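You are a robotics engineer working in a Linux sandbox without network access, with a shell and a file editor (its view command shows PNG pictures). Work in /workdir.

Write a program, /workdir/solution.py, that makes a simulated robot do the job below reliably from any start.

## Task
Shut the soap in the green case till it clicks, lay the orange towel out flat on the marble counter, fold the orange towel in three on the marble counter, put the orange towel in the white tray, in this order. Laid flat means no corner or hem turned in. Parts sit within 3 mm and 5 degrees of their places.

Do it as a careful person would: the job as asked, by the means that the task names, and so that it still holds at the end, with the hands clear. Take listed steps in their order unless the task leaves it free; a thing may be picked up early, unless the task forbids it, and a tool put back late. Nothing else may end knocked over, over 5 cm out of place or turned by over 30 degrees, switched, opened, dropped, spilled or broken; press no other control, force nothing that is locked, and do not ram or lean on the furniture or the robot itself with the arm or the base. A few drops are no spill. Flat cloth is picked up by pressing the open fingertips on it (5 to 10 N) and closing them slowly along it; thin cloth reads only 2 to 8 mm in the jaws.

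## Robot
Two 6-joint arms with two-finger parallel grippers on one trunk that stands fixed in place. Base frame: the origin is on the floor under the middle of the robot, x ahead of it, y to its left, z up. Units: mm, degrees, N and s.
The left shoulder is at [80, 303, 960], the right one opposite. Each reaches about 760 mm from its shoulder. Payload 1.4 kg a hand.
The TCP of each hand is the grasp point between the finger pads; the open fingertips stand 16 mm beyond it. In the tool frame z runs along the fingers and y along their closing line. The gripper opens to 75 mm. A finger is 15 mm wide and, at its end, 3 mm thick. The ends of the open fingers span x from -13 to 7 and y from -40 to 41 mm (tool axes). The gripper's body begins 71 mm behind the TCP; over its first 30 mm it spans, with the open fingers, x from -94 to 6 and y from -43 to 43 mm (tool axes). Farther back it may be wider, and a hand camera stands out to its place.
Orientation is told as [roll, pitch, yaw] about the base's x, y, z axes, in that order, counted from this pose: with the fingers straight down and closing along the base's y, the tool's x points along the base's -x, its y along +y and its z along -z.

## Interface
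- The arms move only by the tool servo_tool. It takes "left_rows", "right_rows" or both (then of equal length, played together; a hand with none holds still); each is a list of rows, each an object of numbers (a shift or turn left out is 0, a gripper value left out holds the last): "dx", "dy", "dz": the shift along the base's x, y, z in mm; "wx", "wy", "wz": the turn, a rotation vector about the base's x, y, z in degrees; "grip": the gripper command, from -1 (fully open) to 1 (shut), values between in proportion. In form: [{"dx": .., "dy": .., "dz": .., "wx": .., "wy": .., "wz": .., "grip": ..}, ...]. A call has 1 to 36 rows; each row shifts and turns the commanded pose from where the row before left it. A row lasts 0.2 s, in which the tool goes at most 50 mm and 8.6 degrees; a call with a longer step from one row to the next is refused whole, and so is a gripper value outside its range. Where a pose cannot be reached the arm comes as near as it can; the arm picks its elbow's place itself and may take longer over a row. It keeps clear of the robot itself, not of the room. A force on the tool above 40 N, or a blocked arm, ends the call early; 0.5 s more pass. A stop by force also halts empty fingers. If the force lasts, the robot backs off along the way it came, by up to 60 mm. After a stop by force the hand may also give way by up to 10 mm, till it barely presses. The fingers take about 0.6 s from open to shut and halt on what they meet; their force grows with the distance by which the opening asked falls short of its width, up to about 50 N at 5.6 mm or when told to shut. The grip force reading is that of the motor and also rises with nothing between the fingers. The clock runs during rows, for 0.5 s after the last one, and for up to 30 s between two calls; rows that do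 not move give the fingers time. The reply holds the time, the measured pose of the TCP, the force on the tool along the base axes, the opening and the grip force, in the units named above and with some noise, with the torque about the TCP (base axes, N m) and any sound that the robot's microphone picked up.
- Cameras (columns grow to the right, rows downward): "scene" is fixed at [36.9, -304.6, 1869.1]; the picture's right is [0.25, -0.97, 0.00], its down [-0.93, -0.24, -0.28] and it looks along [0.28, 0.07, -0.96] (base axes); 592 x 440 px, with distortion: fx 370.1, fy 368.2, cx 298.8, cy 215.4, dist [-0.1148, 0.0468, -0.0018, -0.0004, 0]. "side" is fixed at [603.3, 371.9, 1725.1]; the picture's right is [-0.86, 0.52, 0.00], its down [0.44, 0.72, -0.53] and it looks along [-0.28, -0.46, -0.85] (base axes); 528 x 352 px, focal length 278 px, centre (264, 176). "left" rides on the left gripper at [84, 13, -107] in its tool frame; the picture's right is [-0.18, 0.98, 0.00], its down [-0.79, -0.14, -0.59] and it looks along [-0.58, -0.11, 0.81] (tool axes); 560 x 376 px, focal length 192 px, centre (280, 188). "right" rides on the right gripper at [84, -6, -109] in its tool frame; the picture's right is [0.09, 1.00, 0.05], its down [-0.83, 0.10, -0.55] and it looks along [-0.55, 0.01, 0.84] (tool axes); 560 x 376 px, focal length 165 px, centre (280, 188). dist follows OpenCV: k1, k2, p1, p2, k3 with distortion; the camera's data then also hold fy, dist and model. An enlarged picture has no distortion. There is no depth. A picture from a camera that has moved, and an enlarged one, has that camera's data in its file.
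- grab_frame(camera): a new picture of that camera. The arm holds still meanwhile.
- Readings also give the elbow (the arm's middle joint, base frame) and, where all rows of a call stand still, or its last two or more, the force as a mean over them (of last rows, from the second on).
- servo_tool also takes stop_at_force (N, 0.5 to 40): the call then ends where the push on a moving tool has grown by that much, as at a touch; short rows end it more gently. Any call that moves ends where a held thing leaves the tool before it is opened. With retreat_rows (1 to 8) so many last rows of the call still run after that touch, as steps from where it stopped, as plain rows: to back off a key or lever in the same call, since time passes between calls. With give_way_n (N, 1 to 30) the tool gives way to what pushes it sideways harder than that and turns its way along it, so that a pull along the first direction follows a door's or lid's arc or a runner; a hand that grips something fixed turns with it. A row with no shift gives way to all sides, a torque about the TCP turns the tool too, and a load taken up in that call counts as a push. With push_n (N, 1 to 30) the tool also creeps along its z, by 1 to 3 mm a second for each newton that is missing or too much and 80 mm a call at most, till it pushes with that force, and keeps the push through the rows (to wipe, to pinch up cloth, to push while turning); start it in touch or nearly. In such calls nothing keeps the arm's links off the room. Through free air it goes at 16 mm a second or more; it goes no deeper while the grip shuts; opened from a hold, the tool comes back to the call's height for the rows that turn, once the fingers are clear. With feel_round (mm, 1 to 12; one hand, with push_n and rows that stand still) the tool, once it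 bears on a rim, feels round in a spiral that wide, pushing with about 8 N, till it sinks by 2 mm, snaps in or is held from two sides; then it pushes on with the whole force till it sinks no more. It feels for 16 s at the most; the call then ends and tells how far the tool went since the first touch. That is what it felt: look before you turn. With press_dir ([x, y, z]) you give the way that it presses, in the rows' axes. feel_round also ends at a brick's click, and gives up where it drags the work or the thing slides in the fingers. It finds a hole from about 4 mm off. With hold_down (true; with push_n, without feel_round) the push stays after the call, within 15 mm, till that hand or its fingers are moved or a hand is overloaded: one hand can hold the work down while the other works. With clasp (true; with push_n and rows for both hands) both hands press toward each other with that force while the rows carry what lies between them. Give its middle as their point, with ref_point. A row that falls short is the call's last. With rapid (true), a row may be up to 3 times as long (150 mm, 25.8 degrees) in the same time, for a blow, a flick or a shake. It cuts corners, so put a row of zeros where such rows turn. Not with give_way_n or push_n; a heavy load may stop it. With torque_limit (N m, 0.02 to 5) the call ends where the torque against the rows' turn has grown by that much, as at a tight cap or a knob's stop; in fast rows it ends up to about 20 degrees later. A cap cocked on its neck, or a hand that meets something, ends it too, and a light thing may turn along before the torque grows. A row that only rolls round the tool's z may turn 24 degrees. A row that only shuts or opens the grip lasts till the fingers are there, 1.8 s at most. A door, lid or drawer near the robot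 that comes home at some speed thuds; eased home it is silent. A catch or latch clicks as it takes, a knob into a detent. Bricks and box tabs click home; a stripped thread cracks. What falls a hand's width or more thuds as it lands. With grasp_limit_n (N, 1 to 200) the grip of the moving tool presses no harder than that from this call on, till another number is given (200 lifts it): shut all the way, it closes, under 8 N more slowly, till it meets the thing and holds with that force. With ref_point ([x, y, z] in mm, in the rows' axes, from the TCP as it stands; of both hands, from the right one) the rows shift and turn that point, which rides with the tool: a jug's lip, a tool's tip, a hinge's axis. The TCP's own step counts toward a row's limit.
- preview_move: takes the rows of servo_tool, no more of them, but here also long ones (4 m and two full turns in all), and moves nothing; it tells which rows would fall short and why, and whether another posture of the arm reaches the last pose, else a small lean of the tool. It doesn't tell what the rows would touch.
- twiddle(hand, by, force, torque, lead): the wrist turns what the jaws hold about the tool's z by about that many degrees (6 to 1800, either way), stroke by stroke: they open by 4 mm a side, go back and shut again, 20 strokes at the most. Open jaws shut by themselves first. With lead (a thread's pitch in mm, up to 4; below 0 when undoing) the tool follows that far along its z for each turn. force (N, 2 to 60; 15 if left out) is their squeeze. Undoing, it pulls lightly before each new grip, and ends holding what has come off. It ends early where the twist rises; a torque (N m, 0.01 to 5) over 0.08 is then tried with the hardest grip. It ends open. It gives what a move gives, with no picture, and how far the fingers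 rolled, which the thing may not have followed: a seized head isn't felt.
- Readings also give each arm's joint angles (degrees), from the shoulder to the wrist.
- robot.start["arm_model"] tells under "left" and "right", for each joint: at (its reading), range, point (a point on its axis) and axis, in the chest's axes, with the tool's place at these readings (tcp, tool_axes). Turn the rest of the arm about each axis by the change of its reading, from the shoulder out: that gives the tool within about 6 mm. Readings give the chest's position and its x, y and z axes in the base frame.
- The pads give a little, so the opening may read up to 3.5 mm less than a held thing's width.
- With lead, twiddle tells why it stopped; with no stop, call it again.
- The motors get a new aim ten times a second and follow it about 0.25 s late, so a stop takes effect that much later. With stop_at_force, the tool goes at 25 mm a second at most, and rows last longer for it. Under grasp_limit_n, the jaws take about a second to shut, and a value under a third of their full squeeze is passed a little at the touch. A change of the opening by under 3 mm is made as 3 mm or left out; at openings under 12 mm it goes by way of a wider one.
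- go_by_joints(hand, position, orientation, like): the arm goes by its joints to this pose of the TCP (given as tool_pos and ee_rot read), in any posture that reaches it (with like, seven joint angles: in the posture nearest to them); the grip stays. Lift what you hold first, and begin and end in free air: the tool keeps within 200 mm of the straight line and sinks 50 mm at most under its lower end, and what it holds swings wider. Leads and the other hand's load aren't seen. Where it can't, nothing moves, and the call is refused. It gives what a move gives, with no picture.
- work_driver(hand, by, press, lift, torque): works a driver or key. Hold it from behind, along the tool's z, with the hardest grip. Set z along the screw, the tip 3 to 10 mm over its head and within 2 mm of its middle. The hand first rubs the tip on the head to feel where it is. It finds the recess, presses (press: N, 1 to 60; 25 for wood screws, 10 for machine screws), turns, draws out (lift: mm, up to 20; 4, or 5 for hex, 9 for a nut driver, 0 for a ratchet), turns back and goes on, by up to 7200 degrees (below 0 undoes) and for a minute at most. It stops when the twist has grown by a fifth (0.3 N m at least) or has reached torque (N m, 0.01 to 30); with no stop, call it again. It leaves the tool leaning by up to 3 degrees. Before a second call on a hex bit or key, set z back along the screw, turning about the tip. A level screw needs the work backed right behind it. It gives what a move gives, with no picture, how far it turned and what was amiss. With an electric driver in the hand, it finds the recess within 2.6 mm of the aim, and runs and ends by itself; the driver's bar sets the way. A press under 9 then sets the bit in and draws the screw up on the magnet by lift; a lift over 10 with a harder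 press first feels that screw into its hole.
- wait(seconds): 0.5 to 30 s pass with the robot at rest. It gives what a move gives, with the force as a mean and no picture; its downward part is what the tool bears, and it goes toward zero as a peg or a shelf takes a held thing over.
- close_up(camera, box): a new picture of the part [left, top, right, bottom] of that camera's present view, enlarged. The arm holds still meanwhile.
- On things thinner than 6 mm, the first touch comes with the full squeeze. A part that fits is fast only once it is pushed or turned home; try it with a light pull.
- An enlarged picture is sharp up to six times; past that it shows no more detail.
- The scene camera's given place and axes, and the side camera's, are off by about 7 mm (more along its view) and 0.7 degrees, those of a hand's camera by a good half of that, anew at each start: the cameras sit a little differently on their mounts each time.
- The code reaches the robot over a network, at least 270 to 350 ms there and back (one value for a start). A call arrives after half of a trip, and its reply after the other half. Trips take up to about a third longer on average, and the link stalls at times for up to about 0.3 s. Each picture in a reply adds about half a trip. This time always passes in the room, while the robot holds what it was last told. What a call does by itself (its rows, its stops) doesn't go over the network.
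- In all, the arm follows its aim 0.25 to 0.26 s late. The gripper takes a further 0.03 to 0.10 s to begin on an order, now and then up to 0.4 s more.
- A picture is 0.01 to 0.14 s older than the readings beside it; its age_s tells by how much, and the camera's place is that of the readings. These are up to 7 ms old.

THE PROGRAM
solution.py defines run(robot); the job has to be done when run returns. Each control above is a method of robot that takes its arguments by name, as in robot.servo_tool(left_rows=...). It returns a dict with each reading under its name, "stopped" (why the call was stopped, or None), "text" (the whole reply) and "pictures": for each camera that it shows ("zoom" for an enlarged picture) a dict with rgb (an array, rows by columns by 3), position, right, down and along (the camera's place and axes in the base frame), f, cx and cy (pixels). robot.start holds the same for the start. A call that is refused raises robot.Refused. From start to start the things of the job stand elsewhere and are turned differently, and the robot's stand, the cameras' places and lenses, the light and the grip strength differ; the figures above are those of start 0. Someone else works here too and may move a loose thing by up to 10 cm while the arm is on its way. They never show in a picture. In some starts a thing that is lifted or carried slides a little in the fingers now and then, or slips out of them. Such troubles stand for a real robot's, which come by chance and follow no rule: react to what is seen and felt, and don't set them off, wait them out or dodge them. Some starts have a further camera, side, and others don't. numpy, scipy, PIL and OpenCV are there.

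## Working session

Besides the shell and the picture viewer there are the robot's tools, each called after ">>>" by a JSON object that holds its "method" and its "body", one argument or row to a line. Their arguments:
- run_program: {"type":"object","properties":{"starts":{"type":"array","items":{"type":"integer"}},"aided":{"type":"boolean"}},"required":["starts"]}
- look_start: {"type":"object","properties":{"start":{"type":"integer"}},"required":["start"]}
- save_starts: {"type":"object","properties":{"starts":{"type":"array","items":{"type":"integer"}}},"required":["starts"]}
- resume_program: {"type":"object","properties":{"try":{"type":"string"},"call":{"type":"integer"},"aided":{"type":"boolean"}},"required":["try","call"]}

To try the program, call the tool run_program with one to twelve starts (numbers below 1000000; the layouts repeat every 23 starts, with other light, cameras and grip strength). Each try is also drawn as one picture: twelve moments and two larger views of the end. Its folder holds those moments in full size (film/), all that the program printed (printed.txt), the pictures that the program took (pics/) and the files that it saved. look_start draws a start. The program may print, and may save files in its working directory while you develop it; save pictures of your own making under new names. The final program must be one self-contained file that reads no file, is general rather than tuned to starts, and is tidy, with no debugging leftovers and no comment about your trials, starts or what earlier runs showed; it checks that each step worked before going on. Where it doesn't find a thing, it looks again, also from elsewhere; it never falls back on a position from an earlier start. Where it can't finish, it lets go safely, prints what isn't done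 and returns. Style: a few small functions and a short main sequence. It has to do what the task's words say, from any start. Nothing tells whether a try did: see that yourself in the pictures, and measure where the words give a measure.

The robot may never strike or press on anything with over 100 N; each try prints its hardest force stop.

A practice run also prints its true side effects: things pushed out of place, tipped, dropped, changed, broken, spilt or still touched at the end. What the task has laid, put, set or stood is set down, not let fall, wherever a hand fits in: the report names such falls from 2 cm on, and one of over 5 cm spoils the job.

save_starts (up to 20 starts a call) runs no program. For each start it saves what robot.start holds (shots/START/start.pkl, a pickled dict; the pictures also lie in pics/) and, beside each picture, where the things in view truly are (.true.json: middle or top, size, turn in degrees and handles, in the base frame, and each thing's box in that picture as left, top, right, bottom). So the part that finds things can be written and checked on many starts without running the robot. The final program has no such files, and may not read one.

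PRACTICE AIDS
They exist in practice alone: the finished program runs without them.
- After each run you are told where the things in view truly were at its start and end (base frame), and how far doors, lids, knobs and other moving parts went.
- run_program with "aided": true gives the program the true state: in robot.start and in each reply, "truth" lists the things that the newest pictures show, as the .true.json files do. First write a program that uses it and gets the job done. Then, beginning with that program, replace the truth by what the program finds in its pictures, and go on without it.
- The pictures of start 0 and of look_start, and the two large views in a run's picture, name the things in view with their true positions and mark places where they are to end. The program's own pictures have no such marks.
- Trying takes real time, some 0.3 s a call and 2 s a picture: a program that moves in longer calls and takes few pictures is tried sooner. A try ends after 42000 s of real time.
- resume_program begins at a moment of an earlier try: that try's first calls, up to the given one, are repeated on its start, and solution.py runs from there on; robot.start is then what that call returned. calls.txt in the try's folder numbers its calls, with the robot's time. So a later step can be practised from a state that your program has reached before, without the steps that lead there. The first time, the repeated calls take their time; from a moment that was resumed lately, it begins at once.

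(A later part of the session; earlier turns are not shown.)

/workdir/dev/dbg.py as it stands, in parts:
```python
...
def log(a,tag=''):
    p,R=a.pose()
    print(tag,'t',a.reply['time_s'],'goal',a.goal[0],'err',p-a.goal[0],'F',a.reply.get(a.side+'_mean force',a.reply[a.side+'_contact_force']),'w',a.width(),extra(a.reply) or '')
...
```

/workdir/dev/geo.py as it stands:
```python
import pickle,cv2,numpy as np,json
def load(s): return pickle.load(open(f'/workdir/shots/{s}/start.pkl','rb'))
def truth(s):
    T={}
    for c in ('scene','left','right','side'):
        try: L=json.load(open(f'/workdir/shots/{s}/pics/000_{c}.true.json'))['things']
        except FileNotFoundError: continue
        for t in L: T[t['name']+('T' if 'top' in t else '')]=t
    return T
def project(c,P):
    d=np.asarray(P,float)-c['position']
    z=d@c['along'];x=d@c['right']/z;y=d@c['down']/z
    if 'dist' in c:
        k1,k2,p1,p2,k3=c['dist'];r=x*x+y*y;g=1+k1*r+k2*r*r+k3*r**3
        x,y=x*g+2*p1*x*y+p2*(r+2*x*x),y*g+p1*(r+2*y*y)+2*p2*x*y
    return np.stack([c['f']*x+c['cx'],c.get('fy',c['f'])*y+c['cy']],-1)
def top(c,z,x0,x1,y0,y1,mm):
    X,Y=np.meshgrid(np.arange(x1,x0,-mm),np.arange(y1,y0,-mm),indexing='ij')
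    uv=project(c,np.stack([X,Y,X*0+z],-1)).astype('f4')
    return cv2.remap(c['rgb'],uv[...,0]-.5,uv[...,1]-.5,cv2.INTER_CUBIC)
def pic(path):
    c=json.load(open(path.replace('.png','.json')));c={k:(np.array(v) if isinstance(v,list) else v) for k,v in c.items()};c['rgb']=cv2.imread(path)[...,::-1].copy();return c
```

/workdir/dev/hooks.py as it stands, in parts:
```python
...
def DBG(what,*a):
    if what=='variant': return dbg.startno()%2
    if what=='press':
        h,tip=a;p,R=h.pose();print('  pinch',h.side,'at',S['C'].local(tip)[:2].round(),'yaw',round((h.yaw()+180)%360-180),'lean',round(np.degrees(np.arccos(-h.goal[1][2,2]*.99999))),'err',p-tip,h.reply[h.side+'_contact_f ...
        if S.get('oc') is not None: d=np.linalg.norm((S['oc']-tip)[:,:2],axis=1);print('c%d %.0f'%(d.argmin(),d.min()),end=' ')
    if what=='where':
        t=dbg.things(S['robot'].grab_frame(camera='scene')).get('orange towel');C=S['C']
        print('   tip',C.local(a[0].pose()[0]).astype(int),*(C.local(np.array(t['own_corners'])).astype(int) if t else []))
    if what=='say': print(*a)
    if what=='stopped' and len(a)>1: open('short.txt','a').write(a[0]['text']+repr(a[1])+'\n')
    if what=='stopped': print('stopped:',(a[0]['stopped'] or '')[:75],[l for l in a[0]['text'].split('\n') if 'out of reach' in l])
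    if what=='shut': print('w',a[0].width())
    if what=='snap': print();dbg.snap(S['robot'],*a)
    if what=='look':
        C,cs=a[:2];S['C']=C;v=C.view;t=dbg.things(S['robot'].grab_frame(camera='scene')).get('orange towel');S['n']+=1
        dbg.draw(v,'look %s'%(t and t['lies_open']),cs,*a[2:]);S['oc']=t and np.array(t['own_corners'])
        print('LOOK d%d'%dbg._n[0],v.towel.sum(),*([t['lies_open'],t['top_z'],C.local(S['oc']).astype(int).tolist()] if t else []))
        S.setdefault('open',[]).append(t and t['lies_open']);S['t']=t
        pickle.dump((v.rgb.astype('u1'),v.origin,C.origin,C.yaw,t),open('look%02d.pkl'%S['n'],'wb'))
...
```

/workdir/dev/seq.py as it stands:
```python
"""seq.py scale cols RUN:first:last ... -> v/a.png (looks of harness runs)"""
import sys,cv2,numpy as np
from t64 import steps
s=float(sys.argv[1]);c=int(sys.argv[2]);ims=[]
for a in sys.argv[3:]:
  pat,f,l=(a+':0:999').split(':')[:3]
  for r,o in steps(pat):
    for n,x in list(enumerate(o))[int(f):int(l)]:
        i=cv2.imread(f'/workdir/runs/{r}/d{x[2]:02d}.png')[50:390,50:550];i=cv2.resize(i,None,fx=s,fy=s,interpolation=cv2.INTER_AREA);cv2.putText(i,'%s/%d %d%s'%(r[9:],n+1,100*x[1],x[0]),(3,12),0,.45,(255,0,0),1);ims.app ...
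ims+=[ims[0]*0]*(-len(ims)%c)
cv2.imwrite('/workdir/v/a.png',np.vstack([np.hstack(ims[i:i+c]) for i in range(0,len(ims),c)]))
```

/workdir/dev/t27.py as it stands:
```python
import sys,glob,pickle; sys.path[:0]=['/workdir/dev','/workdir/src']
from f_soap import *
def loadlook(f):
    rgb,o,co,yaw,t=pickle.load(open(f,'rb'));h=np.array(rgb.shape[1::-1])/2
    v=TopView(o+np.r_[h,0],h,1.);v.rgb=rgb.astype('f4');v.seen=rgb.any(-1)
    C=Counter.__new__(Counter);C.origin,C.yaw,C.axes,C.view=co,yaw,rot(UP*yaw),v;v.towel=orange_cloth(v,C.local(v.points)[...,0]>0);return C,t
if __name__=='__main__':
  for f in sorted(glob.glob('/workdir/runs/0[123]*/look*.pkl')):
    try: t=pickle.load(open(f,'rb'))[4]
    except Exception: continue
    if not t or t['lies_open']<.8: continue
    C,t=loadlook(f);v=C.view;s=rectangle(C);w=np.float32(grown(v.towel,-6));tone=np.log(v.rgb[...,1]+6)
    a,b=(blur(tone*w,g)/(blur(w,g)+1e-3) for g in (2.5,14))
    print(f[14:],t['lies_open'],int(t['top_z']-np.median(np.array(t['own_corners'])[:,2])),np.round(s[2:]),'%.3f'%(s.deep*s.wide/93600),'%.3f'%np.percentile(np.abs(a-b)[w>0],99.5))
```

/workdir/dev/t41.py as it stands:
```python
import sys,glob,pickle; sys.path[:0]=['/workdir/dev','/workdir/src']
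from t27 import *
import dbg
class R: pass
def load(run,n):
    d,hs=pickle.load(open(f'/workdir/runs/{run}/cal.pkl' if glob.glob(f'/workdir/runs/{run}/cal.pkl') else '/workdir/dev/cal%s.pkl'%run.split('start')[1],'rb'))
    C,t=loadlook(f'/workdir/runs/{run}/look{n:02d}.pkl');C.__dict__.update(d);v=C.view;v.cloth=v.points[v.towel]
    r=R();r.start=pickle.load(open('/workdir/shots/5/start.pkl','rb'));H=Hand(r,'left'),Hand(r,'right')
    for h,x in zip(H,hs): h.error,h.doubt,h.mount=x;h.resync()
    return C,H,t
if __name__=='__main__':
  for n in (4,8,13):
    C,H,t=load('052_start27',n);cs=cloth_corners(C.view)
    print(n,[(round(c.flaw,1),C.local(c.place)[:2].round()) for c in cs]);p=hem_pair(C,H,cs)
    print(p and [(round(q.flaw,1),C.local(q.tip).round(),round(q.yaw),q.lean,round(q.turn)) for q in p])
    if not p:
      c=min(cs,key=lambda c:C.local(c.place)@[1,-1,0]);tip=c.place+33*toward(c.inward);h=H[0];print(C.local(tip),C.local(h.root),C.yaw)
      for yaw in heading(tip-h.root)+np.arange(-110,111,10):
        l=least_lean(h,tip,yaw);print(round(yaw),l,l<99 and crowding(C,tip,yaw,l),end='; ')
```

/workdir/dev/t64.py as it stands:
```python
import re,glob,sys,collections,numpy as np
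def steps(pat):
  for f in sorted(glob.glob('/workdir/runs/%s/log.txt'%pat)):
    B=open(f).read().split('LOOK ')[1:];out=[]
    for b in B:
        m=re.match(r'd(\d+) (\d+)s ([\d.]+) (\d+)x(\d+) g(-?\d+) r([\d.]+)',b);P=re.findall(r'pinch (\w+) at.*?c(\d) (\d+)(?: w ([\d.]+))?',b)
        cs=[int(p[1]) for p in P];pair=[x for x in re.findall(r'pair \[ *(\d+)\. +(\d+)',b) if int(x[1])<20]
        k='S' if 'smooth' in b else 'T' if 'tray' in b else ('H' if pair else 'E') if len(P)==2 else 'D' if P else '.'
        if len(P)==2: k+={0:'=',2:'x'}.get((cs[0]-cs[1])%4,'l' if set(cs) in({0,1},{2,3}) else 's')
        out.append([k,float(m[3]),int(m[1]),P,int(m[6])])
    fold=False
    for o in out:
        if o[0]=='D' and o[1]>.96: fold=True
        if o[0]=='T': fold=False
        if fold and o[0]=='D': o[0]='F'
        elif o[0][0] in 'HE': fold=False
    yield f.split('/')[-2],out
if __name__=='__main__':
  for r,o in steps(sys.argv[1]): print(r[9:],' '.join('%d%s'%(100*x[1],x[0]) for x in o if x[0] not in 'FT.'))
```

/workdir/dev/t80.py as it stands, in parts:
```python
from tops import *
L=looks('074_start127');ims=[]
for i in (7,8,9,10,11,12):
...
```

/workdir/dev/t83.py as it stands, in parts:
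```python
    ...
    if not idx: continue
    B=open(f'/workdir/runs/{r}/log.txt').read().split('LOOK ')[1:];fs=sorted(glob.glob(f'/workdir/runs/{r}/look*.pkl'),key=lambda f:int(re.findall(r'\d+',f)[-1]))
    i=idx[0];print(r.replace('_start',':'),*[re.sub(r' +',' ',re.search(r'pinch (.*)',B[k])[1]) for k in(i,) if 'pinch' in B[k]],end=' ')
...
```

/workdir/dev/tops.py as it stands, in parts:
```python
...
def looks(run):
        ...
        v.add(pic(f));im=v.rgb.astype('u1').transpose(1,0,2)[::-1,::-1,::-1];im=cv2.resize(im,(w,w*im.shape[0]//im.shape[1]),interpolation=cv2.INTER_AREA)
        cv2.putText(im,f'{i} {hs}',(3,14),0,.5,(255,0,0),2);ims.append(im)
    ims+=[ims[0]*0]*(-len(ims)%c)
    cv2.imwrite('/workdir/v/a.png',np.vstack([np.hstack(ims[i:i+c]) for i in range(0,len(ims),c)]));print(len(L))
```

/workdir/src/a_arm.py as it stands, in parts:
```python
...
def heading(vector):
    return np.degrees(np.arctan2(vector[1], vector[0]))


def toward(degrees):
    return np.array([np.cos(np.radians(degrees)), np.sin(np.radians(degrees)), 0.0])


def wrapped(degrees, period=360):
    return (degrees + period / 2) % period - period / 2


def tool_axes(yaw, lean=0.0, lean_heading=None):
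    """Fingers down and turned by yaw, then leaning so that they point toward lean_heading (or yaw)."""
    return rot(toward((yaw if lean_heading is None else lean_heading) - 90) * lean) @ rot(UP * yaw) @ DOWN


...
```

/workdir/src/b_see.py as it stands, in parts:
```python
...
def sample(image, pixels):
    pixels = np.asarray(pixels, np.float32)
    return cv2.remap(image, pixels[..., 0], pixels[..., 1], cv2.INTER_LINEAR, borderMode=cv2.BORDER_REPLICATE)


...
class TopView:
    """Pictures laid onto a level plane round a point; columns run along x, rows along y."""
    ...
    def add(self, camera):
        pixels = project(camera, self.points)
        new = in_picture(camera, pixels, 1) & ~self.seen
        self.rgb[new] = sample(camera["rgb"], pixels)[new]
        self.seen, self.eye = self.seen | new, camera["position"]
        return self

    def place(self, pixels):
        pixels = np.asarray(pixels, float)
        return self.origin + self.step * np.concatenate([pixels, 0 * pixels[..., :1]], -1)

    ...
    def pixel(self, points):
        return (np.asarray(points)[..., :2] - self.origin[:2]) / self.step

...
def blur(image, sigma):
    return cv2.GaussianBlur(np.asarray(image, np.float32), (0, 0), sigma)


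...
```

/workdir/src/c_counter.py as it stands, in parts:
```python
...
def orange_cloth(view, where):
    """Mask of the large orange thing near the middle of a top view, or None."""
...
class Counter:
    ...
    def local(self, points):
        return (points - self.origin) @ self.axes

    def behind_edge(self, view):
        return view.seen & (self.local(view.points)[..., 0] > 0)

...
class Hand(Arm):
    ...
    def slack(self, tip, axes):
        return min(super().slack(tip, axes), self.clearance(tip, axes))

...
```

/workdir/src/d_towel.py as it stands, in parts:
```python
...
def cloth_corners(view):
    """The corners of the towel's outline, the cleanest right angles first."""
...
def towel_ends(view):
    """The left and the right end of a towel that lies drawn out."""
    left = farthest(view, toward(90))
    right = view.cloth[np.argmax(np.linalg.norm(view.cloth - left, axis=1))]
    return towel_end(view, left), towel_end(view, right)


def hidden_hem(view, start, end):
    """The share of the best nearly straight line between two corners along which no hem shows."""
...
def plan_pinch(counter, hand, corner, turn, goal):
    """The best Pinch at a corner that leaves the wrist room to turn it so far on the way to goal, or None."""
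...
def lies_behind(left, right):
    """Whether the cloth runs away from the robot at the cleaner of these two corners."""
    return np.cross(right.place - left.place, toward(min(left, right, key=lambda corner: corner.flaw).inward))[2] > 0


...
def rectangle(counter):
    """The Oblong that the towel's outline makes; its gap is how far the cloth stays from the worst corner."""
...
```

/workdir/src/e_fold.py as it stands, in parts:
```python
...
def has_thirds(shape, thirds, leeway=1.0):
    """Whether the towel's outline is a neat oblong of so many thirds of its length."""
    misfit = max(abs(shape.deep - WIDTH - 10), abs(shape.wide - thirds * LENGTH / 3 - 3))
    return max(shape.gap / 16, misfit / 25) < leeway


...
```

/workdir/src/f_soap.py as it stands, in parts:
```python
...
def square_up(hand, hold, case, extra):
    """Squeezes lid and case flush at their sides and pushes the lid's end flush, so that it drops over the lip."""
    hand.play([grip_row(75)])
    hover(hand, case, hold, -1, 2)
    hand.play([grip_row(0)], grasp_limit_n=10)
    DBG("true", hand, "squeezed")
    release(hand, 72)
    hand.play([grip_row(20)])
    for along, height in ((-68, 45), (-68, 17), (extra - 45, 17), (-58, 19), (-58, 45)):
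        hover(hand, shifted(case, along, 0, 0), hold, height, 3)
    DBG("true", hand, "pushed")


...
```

```bash
cd /workdir; cat runs/078_start117/log.txt
```

```text
spot [142.6 -59.4   0. ] goal [ 216.8 -187.5   35. ]
  pinch right at [132. -40.] yaw 33 lean 0 err [-1.4  0.4  1.9] 5.0 w 5.0
    [138 -52   2] | [161 -41  11] [ 252 -364   11] [   6 -354   11] [  -1 -194   42]
    [150 -69  48] | [172 -58  58] [ 252 -364   11] [   6 -354   11] [  -9 -171   39]
    [ 167 -103   80] | [185 -89  94] [ 252 -364   11] [   6 -354   11] [  -5 -137   24]
    [ 189 -144   96] | [ 206 -132  111] [ 252 -364   11] [   6 -354   11] [  13 -118   25]
    [ 208 -177   76] | [ 227 -167   92] [ 252 -364   11] [   6 -354   11] [  33 -234   16]
    [ 215 -187   37] | [ 236 -181   52] [ 252 -364   11] [   6 -354   11] [  33 -234   16]

LOOK d1 566s 0.69 248x259 g4 r0.16 0.68 [[268, -211, 32], [252, -364, 11], [6, -354, 11], [33, -234, 16]]
```

```bash
cd /workdir/dev; cat > t85.py <<'E'
from t41 import *
import tops,re
def c127(i):
    n,f,zs,hs=tops.looks('074_start127')[i];v=TopView([500,-100,765],(220,300),1.)
    for z in zs[:4]: v.add(tops.pic(z))
    v.add(tops.pic(f));C,_,_=load('076_start127',1);C.view=v;v.towel=orange_cloth(v,C.behind_edge(v));v.cloth=v.points[v.towel];return C
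def measure(C,turn):
    v=C.view;s=rectangle(C);way,away=toward(s.yaw+turn),toward(s.yaw);corner=s.middle-s.wide/2*way-s.deep/2*away
    a,b=np.meshgrid(np.arange(45.,130,2),np.arange(22.,88),indexing='ij')
    tones=sample(blur(np.log(v.rgb[...,1]+6),1.2),v.pixel(corner+a[...,None]*away+b[...,None]*way))
    return np.median(np.abs(np.gradient(tones,axis=1)).max(1))
out=[]
for f in sorted(glob.glob('/workdir/runs/0[3-7]*/look*.pkl')):
    t=pickle.load(open(f,'rb'))[4]
    if not t or not(.62<t['lies_open']<.75 or .3<t['lies_open']<.42): continue
    C,t=loadlook(f);v=C.view;v.cloth=v.points[v.towel];s=rectangle(C)
    for th,turn in((2,-90),(1,90)):
        if has_thirds(s,th) and s.middle[1]<150: out.append((round(1000*measure(C,turn)),th,f[14:-4].replace('_start',':').replace('look','')))
for i,th,turn in((9,2,-90),(11,1,90)): out.append((round(1000*measure(c127(i),turn)),th,'127'))
out.sort();print([o[0] for o in out]);print(out[-16:])
E
python t85.py
```

```text
[10, 10, 11, 12, 12, 12, 12, 12, 12, 12, 12, 12, 13, 13, 13, 13, 13, 13, 13, 13, 13, 13, 13, 13, 13, 13, 14, 14, 14, 14, 14, 14, 15, 15, 15, 15, 15, 15, 16, 16, 16, 16, 16, 16, 16, 16, 16, 17, 17, 17, 17, 17, 17, 18, 18, 18, 18, 19, 19, 19, 19, 19, 19, 20, 20, 22, 54, 73, 125]
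[(18, 1, '055:45/01'), (18, 1, '056:45/01'), (18, 1, '057:45/01'), (18, 1, '058:45/01'), (19, 1, '059:120/17'), (19, 1, '059:124/16'), (19, 1, '062:120/01'), (19, 1, '063:120/01'), (19, 1, '064:120/01'), (19, 1, '064:120/05'), (20, 1, '063:120/03'), (20, 1, '064:120/03'), (22, 1, '063:120/05'), (54, 2, '127'), (73, 2, '059:117/12'), (125, 1, '127')]
```

```bash
cd /workdir/dev; cat > t80.py <<'E'
from tops import *
L=looks(sys.argv[1]);ims=[]
for i in eval(sys.argv[2]):
    n,f,zs,hs=L[i]
    v=TopView([520,-70,765],(150,230),1.)
    for z in zs[:4]: v.add(pic(z))
    v.add(pic(f));ims.append(v.rgb.astype('u1').transpose(1,0,2)[::-1,::-1,::-1].copy());cv2.putText(ims[-1],f'{i} {hs}',(3,14),0,.5,(255,0,0),2)
ims+=[ims[0]*0]*(-len(ims)%4)
cv2.imwrite('/workdir/v/a.png',np.vstack([np.hstack(ims[i:i+4]) for i in range(0,len(ims),4)]))
E
python t80.py 074_start127 17,18,19,20,41,42,43,44; grep -A9 "LOOK d.* 0.98 " ../runs/059_start116/log.txt | head -40 | cut -c1-140 | tr '\n' ';'
```

```text
LOOK d68 873s 0.98 236x385 g26 r0.13 0.95 [[-10, 132, 5], [-2, -250, 1], [234, -255, 6], [188, 106, 5]];  pair [381.   3.];ns   pinch left at [  8. 106.] yaw -7 lean 0 err [-1.7 -2.4 -0.2] 4.1 c0 33 w 6.7;ns   pinch right at [   9. -230.] yaw 19 lean 0 err [-0.5 -0.  -0.1] 6.0 c1 23 w 5.0;  | 296 -1;  | 312 2;  | 328 3;  | 344 14;;LOOK d69 933s 0.87 212x377 g25 r0.12 0.83 [[-9, 137, 4], [-10, -235, -14], [165, -248, 6], [171, 128, 8]];
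```

View /workdir/v/a.png

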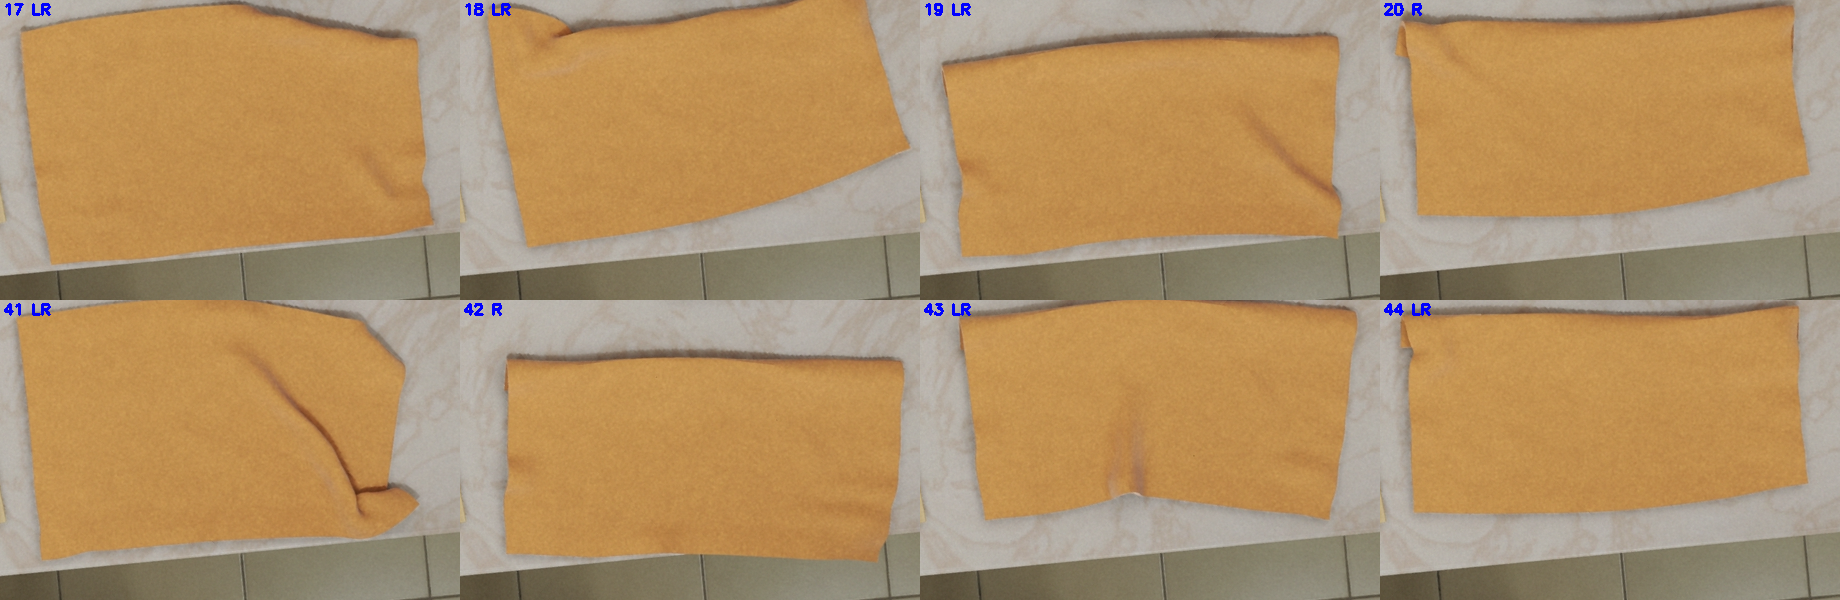

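```bash
cd /workdir/dev; python seq.py .8 4 076_start127
```

```text
(no output)
```

View /workdir/v/a.png

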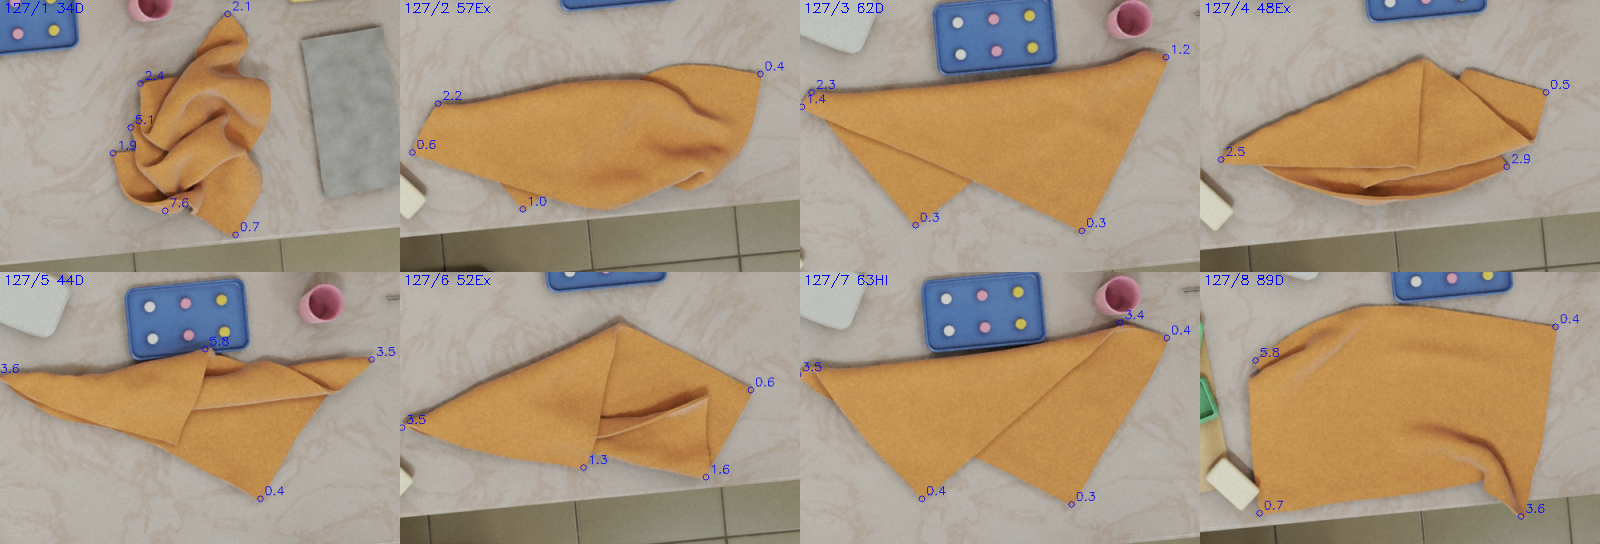

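```bash
cd /workdir/dev; cat > t86.py <<'E'
import sys,cv2,numpy as np
from t64 import steps
ims=[];cond=sys.argv[1]
for r,o in steps('05[1-9]*'):
    for n,(p,x) in enumerate(zip(o,o[1:]),2):
      if eval(cond):
        i=cv2.imread(f'/workdir/runs/{r}/d{x[2]:02d}.png')[70:390,20:580];i=cv2.resize(i,None,fx=.58,fy=.58,interpolation=cv2.INTER_AREA);cv2.putText(i,'%s/%d %d%s'%(r.replace('_start',':'),n,100*x[1],x[0]),(3,180),0,.45,(255,0,0),1);ims.append(i)
c=6;ims+=[ims[0]*0]*(-len(ims)%c)
cv2.imwrite('/workdir/v/a.png',np.vstack([np.hstack(ims[i:i+c]) for i in range(0,len(ims),c)]))
E
python t86.py "p[0][-1]=='x'"; sed -n '/^def open_further/,$p' ../src_bak4/d_towel.py | tail -22
```

```text
    return draw_out(counter, hands, [corner for corner in corners
                                     if all(np.linalg.norm(corner.place - tip) > 70 for tip in held)])


def lay_out(counter, hands):
    """Works at the towel until it lies flat."""
    held, strokes, shares = [], 0, [0.0]
    for attempt in range(DBG("tries", 40)):
        view, shape = counter.look(), rectangle(counter)
        share = len(view.cloth) / (LENGTH * WIDTH)
        DBG("look", counter)
        if share > 0.72 and shape.gap < 25 and shape.wide > LENGTH - 30 and strokes < 4 and smooth(counter, hands, shape):
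            strokes += 1
        elif share > 0.96 and shape.gap < 12 and ripple(view) < 0.13 + 0.003 * attempt:
            return
        else:
            gaining = share > 1.1 * shares[-1] or share > 0.8 and len(shares) < 6
            held, strokes = open_further(counter, hands, held, gaining), 0
            shares = shares + [share] if len(held) == 2 else [0.0]
    raise Failed("the towel does not lie flat")

Traceback (most recent call last):
  File "/workdir/dev/t86.py", line 4, in <module>
    for r,o in steps('05[1-9]*'):
               ~~~~~^^^^^^^^^^^^
  File "/workdir/dev/t64.py", line 10, in steps
    out.append([k,float(m[3]),int(m[1]),P,int(m[6])])
                        ~^^^
TypeError: 'NoneType' object is not subscriptable
```

View /workdir/v/a.png

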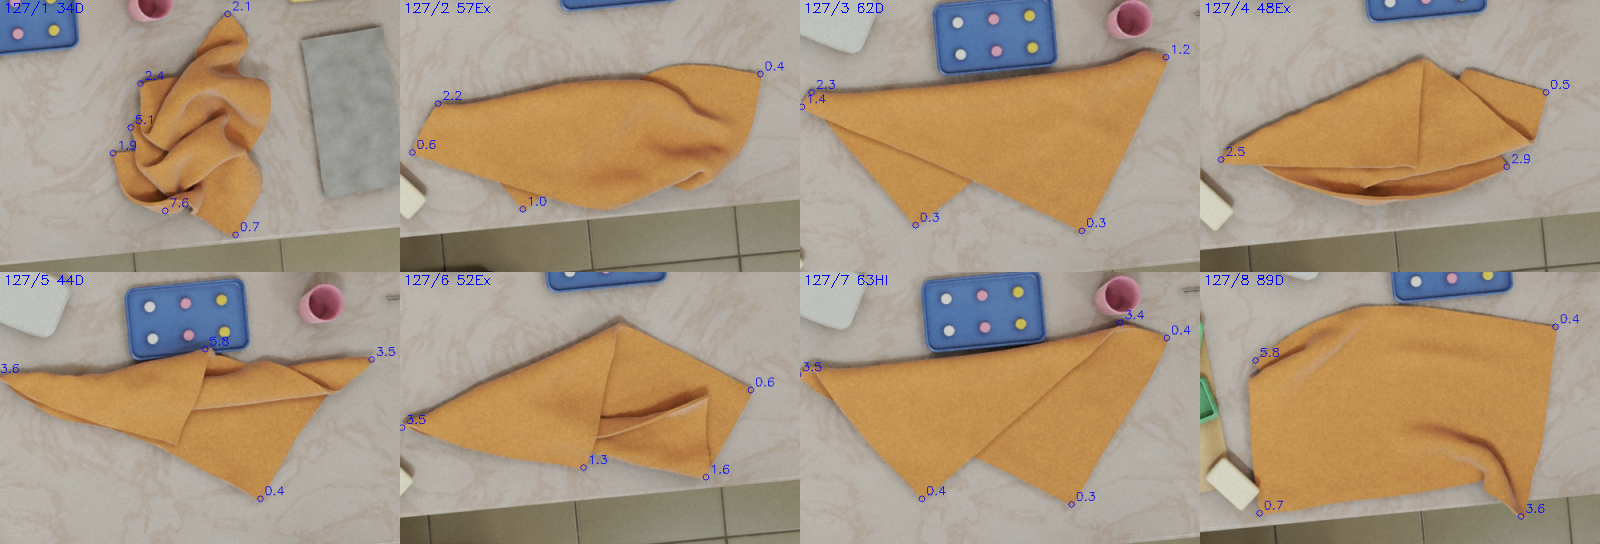

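```bash
cd /workdir/dev; sed -i "s/05\[1-9\]\*/05[349]*/" t86.py; python t86.py "p[0][-1]=='x'"
```

```text
(no output)
```

View /workdir/v/a.png

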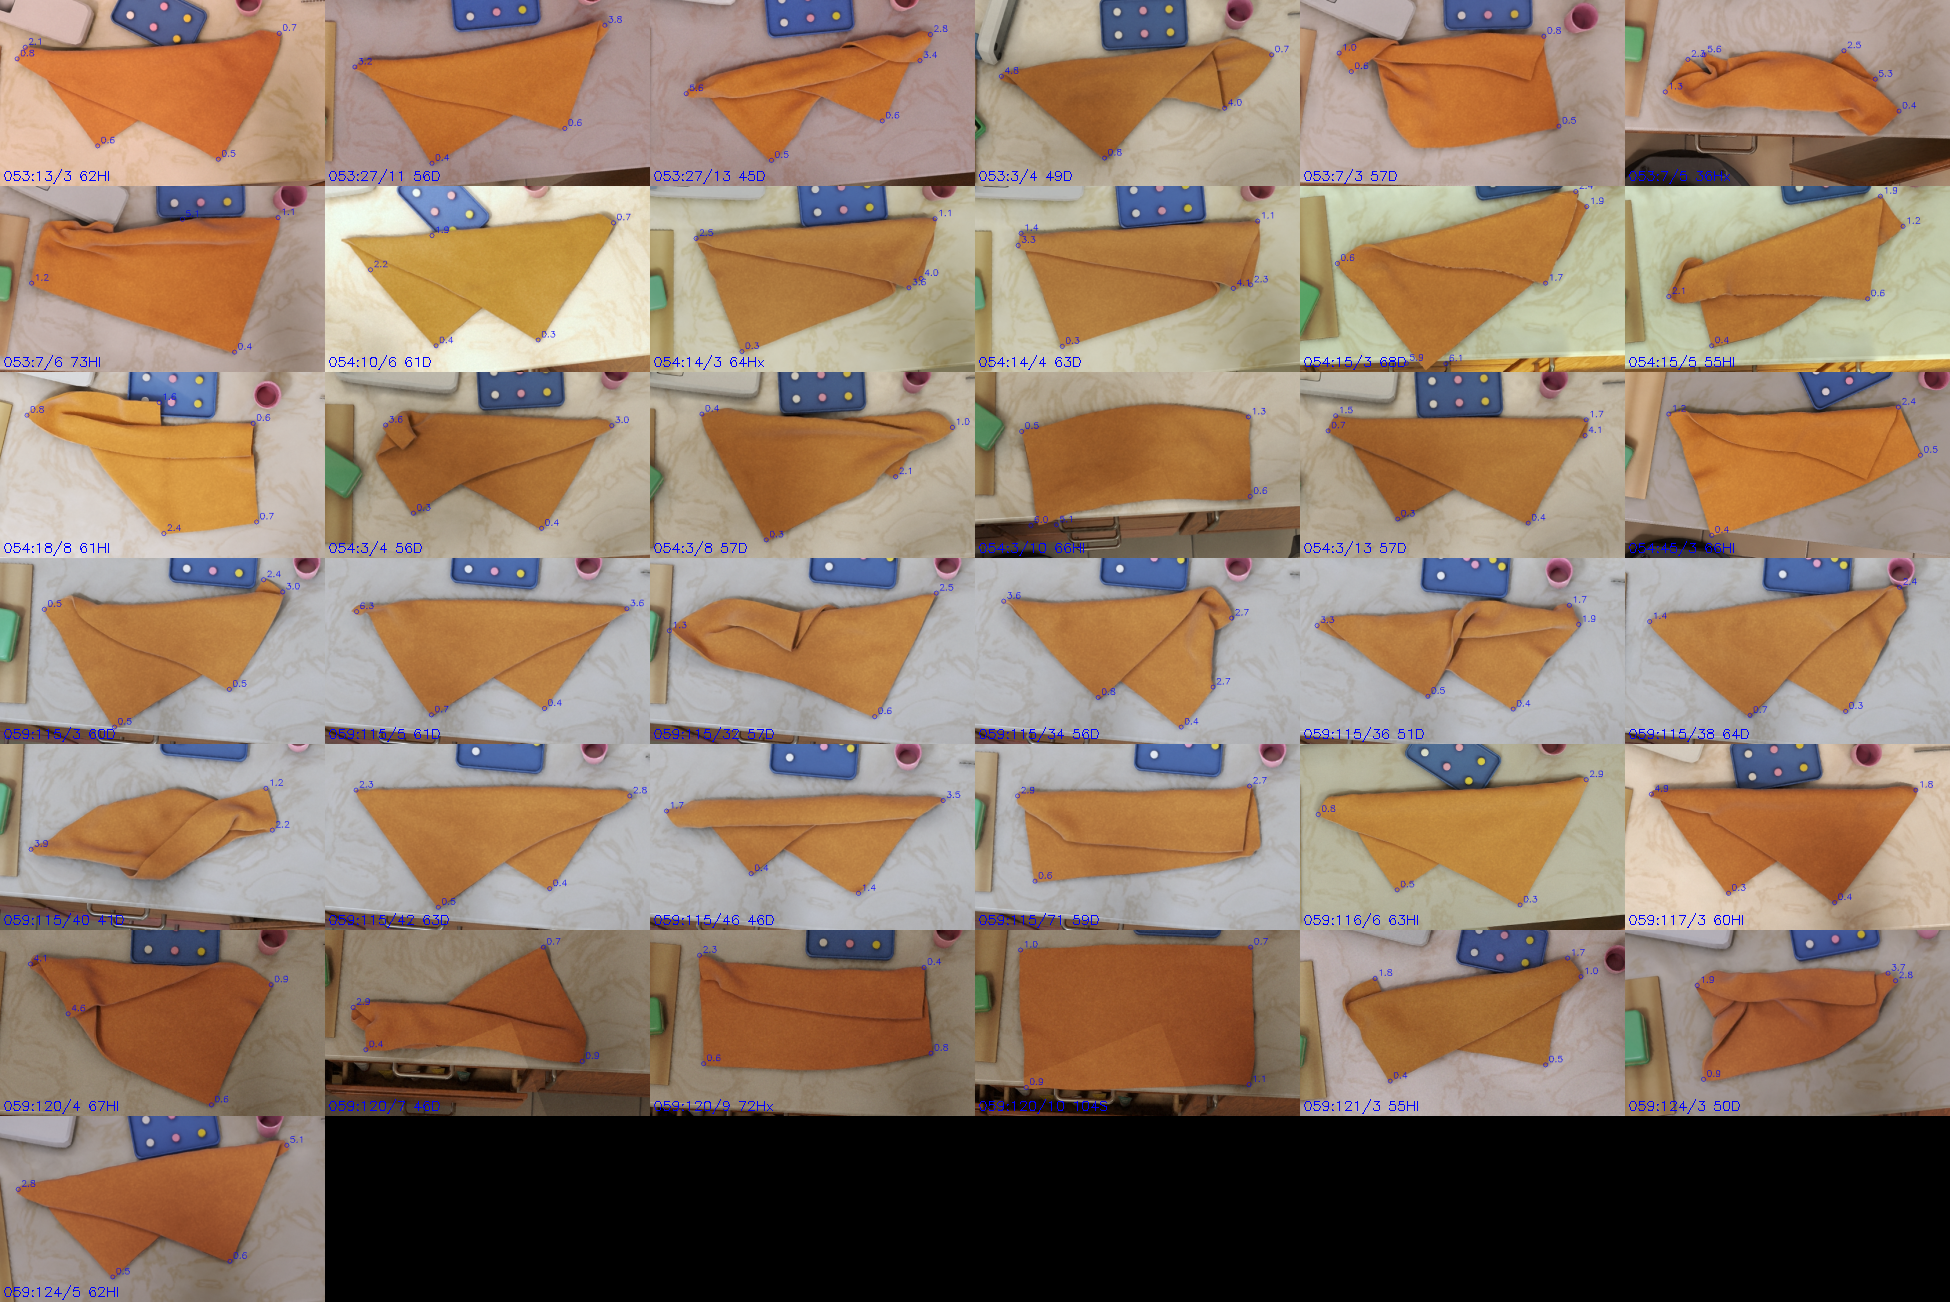

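```bash
cd /workdir/dev; cat > t87.py <<'E'
from t41 import *
import re,d_towel
from t64 import steps
def get(r,n):
    fs=sorted(glob.glob(f'/workdir/runs/{r}/look*.pkl'),key=lambda f:int(re.findall(r'\d+',f)[-1]))
    return load(r,int(re.findall(r'\d+',fs[n-1])[-1]))
if __name__=='__main__':
 for r,o in steps('05[349]*'):
  for n,(p,x) in enumerate(zip(o,o[1:]),2):
    if p[0][-1]=='x' and x[0]=='D':
        C,H,t=get(r,n);cs=cloth_corners(C.view);ends=towel_ends(C.view);print(r.replace('_start',':'),n,'gain %.2f'%(x[1]/p[1]),end=' ')
        for k,e in enumerate(ends):
            c=next((c for c in cs if np.linalg.norm(c.place-e.place)<60),None);print('|','LR'[k],'nocorner' if c is None else '',end='');c=c or e
            for d in cs:
                L=np.linalg.norm(d.place-c.place)
                if d.flaw<1.2 and 300<L<425:
                    pr=(c,d) if k==0 else (d,c);h=hidden_hem(C.view,c.place,d.place);inw=45 if lies_behind(*pr) else 135
                    pl=[plan_pinch(C,hand,q,wrapped(C.yaw-s*inw-q.inward),C.at(100,C.middle+s*165)) for hand,q,s in zip(H,pr,(1,-1))]
                    print(' %d h%d'%(L,100*h),[p and int(p.flaw) for p in pl],end='')
        print()
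E
python t87.py
```

```text
053:27 11 gain 1.04 | L Traceback (most recent call last):
  File "/workdir/dev/t87.py", line 18, in <module>
    pl=[plan_pinch(C,hand,q,wrapped(C.yaw-s*inw-q.inward),C.at(100,C.middle+s*165)) for hand,q,s in zip(H,pr,(1,-1))]
        ~~~~~~~~~~^^^^^^^^^^^^^^^^^^^^^^^^^^^^^^^^^^^^^^^^^^^^^^^^^^^^^^^^^^^^^^^^^
  File "/workdir/src/d_towel.py", line 89, in plan_pinch
    flaw += CROWDED * crowding(counter, tip, yaw, lean)
                      ~~~~~~~~^^^^^^^^^^^^^^^^^^^^^^^^^
  File "/workdir/src/d_towel.py", line 68, in crowding
    for points, behind in ((counter.things, 15), (counter.case, 170 if lean > 25 else 15), (counter.rim, 25)):
                                                  ^^^^^^^^^^^^
AttributeError: 'Counter' object has no attribute 'case'
```

```bash
cd /workdir/dev; sed -i 's/C.__dict__.update(d);/C.case=C.rim=np.zeros((0,3));C.__dict__.update(d);/' t41.py; python t87.py | tr -d ,
```

```text
053:27 11 gain 1.04 | L  377 h1 [None 0]| R  381 h40 [1 1]
053:27 13 gain 0.98 | L  340 h4 [None 0]| R  349 h20 [None 1]
053:3 4 gain 1.07 | L | R  337 h18 [None 0]
053:7 3 gain 1.61 | L  369 h57 [1 0] 337 h3 [1 50]| R  369 h57 [1 0] 399 h51 [0 0]
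054:10 6 gain 1.42 | L  376 h1 [0 50]| R  373 h52 [0 0]
054:14 4 gain 0.98 | L  408 h0 [0 0]| R  400 h53 [0 0]
054:15 3 gain 1.55 | L | R  396 h7 [1 2]
054:3 4 gain 1.10 | L  322 h35 [1 0]| R  373 h1 [1 0]
054:3 8 gain 0.91 | L | R  374 h2 [1 0]
054:3 13 gain 1.23 | L  380 h0 [1 0]| R  366 h53 [2 0]
059:115 3 gain 1.09 | L  347 h13 [None 0]| R  382 h3 [None 0] 362 h48 [1 0]
059:115 5 gain 1.52 | L  365 h56 [None 0]| R  383 h1 [None 0]
059:115 32 gain 0.88 | L  383 h1 [51 0]| R 
059:115 34 gain 1.44 | L  375 h21 [None 0]| R 
059:115 36 gain 1.27 | L  367 h25 [None 0]| R 
059:115 38 gain 1.25 | L  372 h45 [None 0]| R  340 h1 [None 0]
059:115 40 gain 1.02 | L  418 h9 [1 0]| R 
059:115 42 gain 0.91 | L  374 h59 [None 0]| R  382 h1 [None 0]
059:115 46 gain 0.92 | L | R  354 h7 [None 0]
059:115 71 gain 1.23 | L | R nocorner 392 h0 [1 0]
059:120 7 gain 0.88 | L  353 h25 [0 0] 373 h1 [0 0]| R  373 h1 [0 0]
059:124 3 gain 1.32 | L | R  371 h44 [0 0]
```

```bash
cd /workdir/dev; cat > t88.py <<'E'
from t87 import *
for r,n in(('053_start27',11),('059_start115',5),('059_start115',42),('076_start127',3),('054_start10',6)):
    C,H,t=get(r,n);h=H[0];print(r,'root',C.local(h.root)[:2].round(),'end',round(C.end),[(C.local(c.place)[:2].round().tolist(),round(np.linalg.norm((c.place+33*toward(c.inward)-h.root)[:2]))) for c in cloth_corners(C.view)[:4]])
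    print('  reach',[max(d for d in range(400,800,5) if min(h.slack(np.r_[(h.root+d*toward(-40))[:2],765+z],tool_axes(-40,l)) for z in(-10,50))>2) for l in(0,10,20,30,40,45,50)])
import geo
for s in range(46):
    T=geo.truth(s);c=T['marble counterT'];R=rot(UP*(c['yaw']+90));b=T.get('soap board')
    if b: p=(np.array([60,300,0])-c['top'])@R;q=(np.array(b['centre'])-c['top'])@R;print(s,'%d,%d'%(p[0]+157,p[1]-q[1]+70),end='; ')
E
python t88.py
```

```text
053_start27 root [-285.  345.] end -15 [([38.0, -172.0], 635), ([74.0, -406.0], 835), ([216.0, -56.0], 661), ([244.0, -493.0], 958)]
  reach [460, 505, 550, 595, 640, 665, 685]
059_start115 root [-301.  267.] end -92 [([54.0, -501.0], 852), ([28.0, -308.0], 682), ([238.0, -629.0], 1014), ([195.0, -164.0], 687)]
  reach [455, 500, 545, 595, 635, 660, 680]
059_start115 root [-301.  267.] end -92 [([62.0, -500.0], 854), ([15.0, -311.0], 678), ([205.0, -154.0], 667), ([233.0, -625.0], 1008)]
  reach [455, 500, 545, 595, 635, 660, 680]
076_start127 root [-321.  341.] end 163 [([77.0, -16.0], 563), ([51.0, -222.0], 689), ([258.0, -347.0], 869), ([238.0, 112.0], 621)]
  reach [465, 510, 555, 600, 645, 665, 685]
054_start10 root [-189.  355.] end 361 [([40.0, -41.0], 473), ([53.0, 135.0], 356), ([225.0, -196.0], 660), ([254.0, 269.0], 444)]
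  reach [470, 515, 560, 610, 655, 675, 695]
0 -299,383; 1 -169,288; 2 -196,173; 4 -187,370; 5 -271,233; 6 -306,175; 7 -249,213; 8 -242,218; 9 -189,295; 10 -187,-8; 12 -266,240; 13 -192,183; 14 -217,204; 16 -160,232; 17 -201,157; 18 -288,143; 19 -205,264; 20 -189,274; 21 -201,-203; 22 -333,63; 24 -168,188; 25 -296,173; 27 -286,370; 28 -271,233; 30 -301,462; 31 -192,268; 32 -189,295; 33 -187,-8; 35 -216,189; 36 -242,233; 37 -219,197; 38 -307,343; 39 -160,232; 41 -338,93; 42 -155,214; 43 -189,274; 44 -254,146; 45 -383,263; 
```

```bash
cd /workdir/dev; grep -n "outer" ../src_bak4/d_towel.py; cat > t89.py <<'E'
from t41 import *
import re
rows=[]
for f in sorted(glob.glob('/workdir/runs/0[2357]*/look*.pkl')):
    t=pickle.load(open(f,'rb'))[4]
    if not t or t['lies_open']>.95 or f[14:17] in('055','056','057','058','070','071','072','073','075','077','078') or '030'<=f[14:17]<'050': continue
    C,t=loadlook(f);v=C.view;v.cloth=v.points[v.towel];s=rectangle(C)
    if has_thirds(s,1,1.5) or has_thirds(s,2): continue
    cs=cloth_corners(v);cs+=[e._replace(flaw=4.01) for e in towel_ends(v) if all(np.linalg.norm(e.place-c.place)>25 for c in cs)];oc=np.array(t['own_corners'])[:,:2]
    for l,r in product(cs,cs):
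        w=r.place-l.place;L=np.linalg.norm(w);c,o=sorted((l,r),key=lambda c:c.flaw)
        if 290<L<425 and w[1]<-150 and c.flaw<1.6:
            h=hidden_hem(v,l.place,r.place)
            if h>.3: continue
            d=min(max(np.linalg.norm(oc[a]-l.place[:2]),np.linalg.norm(oc[b]-r.place[:2])) for a,b in((0,1),(1,0),(2,3),(3,2)))
            rows.append((f,L,c.flaw,o.flaw,abs(abs(wrapped(heading(w)-c.inward,180))-45),h,d,len(v.cloth)/93600,l.place,r.place))
pickle.dump(rows,open('/tmp/rows.pkl','wb'));print(len(rows))
E
time python t89.py; cat > t90.py <<'E'
import pickle,numpy as np
R=pickle.load(open('/tmp/rows.pkl','rb'));A=np.array([r[1:8] for r in R]);L,f0,f1,sk,h,d,sh=A.T;good=d<55
def tab(n,x,bins,m): print(n,*['%g:%d/%d'%(b,(good&m&(x>=a)&(x<b)).sum(),(m&(x>=a)&(x<b)).sum()) for a,b in zip(bins,bins[1:])])
ok=dict(L=(L>338)&(L<414),f0=f0<1.2,h=h<.2,sk=sk<15)
def but(k): return np.all([v for n,v in ok.items() if n!=k],0)
tab('L',L,[290,310,325,338,350,365,380,395,405,414,425],but('L'));tab('f0',f0,[0,.5,.7,.9,1.2,1.4,1.6],but('f0'));tab('f1',f1,[0,.8,1.2,1.6,2.2,3,4,4.02,10],but(''));tab('sk',sk,[0,4,8,12,16,20,25,46],but('sk'));tab('h',h,[0,.02,.04,.07,.1,.15,.2,.3],but('h'))
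E
python t90.py
```

```text
58:    total, bend = costs[0], 0.04 * np.subtract.outer(across[0], across[0])**2
559
L 310:6/16 325:5/11 338:17/20 350:20/27 365:24/38 380:82/91 395:132/146 405:19/27 414:4/7 425:1/6
f0 0.5:96/106 0.7:113/130 0.9:44/54 1.2:28/46 1.4:4/8 1.6:3/5
f1 0.8:92/94 1.2:48/55 1.6:16/26 2.2:28/38 3:28/34 4:18/24 4.02:7/13 10:44/52
sk 4:141/158 8:95/110 12:31/44 16:16/30 20:6/16 25:3/8 46:7/16
h 0.02:204/220 0.04:35/42 0.07:12/26 0.1:9/12 0.15:10/21 0.2:11/15 0.3:6/22
real	1m18.559s
user	1m16.917s
sys	0m1.424s
```

```bash
cd /workdir; for f in runs/05[1-9]*/log.txt runs/06[01]*/log.txt; do if grep -q squeezed $f; then echo -n "$(echo $f | sed 's/runs.//;s/_start/:/;s/.log.txt//') "; grep -E "^ +(squeezed|pushed|6|12|18|24|30) " $f | sed -E "s/case \(.*//; s/\{'heard[^}]*\}/CLICK/; s/ +/ /g; s/lid//; s/squeezed/\n  sq/; s/pushed/pu/; s/\] (-?[0-9]+)\.[0-9]* ([0-9]+)\.[0-9]*/]t\2/; s/\. / /g;s/\.\]/]/g" | tr -d '\n' | sed 's/ \+/ /g;s/\[ /[/g;s/ \[/[/g'; echo; fi; done
```

```text
053:13  sq[0 0 14] 0.0 0 pu[0 0 14] 0.0 0 18 CLICK[0 0 14] 0.0 0 
053:27  sq[-0 -0 14] 0.0 0 pu[-0 -0 14] 0.0 0 18 CLICK[-0 -0 13] 0.0 0 
053:3  sq[5 -0.1 16 ] 0.0 5 pu[10.8 0.4 15 ] 0.0 5 30[12.8 -0.4 15 ] 0.0 5 
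053:7  sq[-4 -0.3 16 ] 0.0 4 pu[0.1 -1 15 ] 0.0 0 24 CLICK[0 0 13] 0.0 0 
054:10  sq[-5.4 0.2 16 ] 0.0 5 pu[-0 -0 14] 1.0 0 24 CLICK[-0 -0 13] 0.0 0 
054:14  sq[-3.9 0.8 16 ] 0.0 4 pu[0.2 1 14 ] 0.0 0 24 CLICK[-0 -0 13] 0.0 0 
054:15  sq[2.7 -1 19 ] -1.0 7 pu[12.1 0.1 16 ] 0.0 5 30[13.4 -0.4 16 ] 0.0 5 sq[0 0 15] 0.0 0 pu[0 0 15] 0.0 0 18 CLICK[0 0 13] 0.0 0 
054:18  sq[4.1 0.1 16 ] 0.0 5 pu[11.7 -0.8 16 ] 0.0 5 30[11.7 -0.8 15 ] 0.0 5 sq[-5.1 -0.3 16 ] 0.0 5 pu[1 0.3 15 ] 0.0 0 24 CLICK[-0 -0 13] 0.0 0 
054:3  sq[-4.2 0.7 19 ] 0.0 5 pu[-0.3 2.2 16 ] 0.0 6 18 CLICK[0 0 13] 0.0 0 
054:45  sq[-6.3 -0.8 16 ] 0.0 5 pu[-0 -0 14] 0.0 0 24 CLICK[-0 -0 13] 0.0 0 
059:115  sq[-0 -0 14] 0.0 0 pu[-0 -0 14] 0.0 0 18 CLICK[-0 -0 13] 0.0 0 
059:116  sq[0 0 14] 0.0 0 pu[0 0 14] 0.0 0 18 CLICK[0 0 13] 0.0 0 
059:117  sq[-4.4 0.5 16 ] 0.0 5 pu[0 0 14] 0.0 0 18 CLICK[0 0 13] 0.0 0 
059:120  sq[-3.1 -0.7 16 ] 1.0 4 pu[-0.1 -1 14 ] 0.0 0 18 CLICK[-0 -0 13] 0.0 0 
059:121  sq[-5.1 0.3 16 ] 0.0 5 pu[1 0.1 14 ] 0.0 0 18 CLICK[-0 -0 13] 0.0 0 
059:123  sq[-2.9 0.8 16 ] 0.0 4 pu[1 -0.3 14 ] 0.0 0 18 CLICK[-0 -0 13] 0.0 0 
059:124  sq[0 0 15] 0.0 0 pu[0 0 15] 0.0 0 18 CLICK[0 0 13] 0.0 0 
059:126  sq[-5.3 1.1 18 ] -1.0 6 pu[0 0 14] 0.0 0 24 CLICK[0 0 13] 0.0 0 grep: runs/06[01]*/log.txt: No such file or directory
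```

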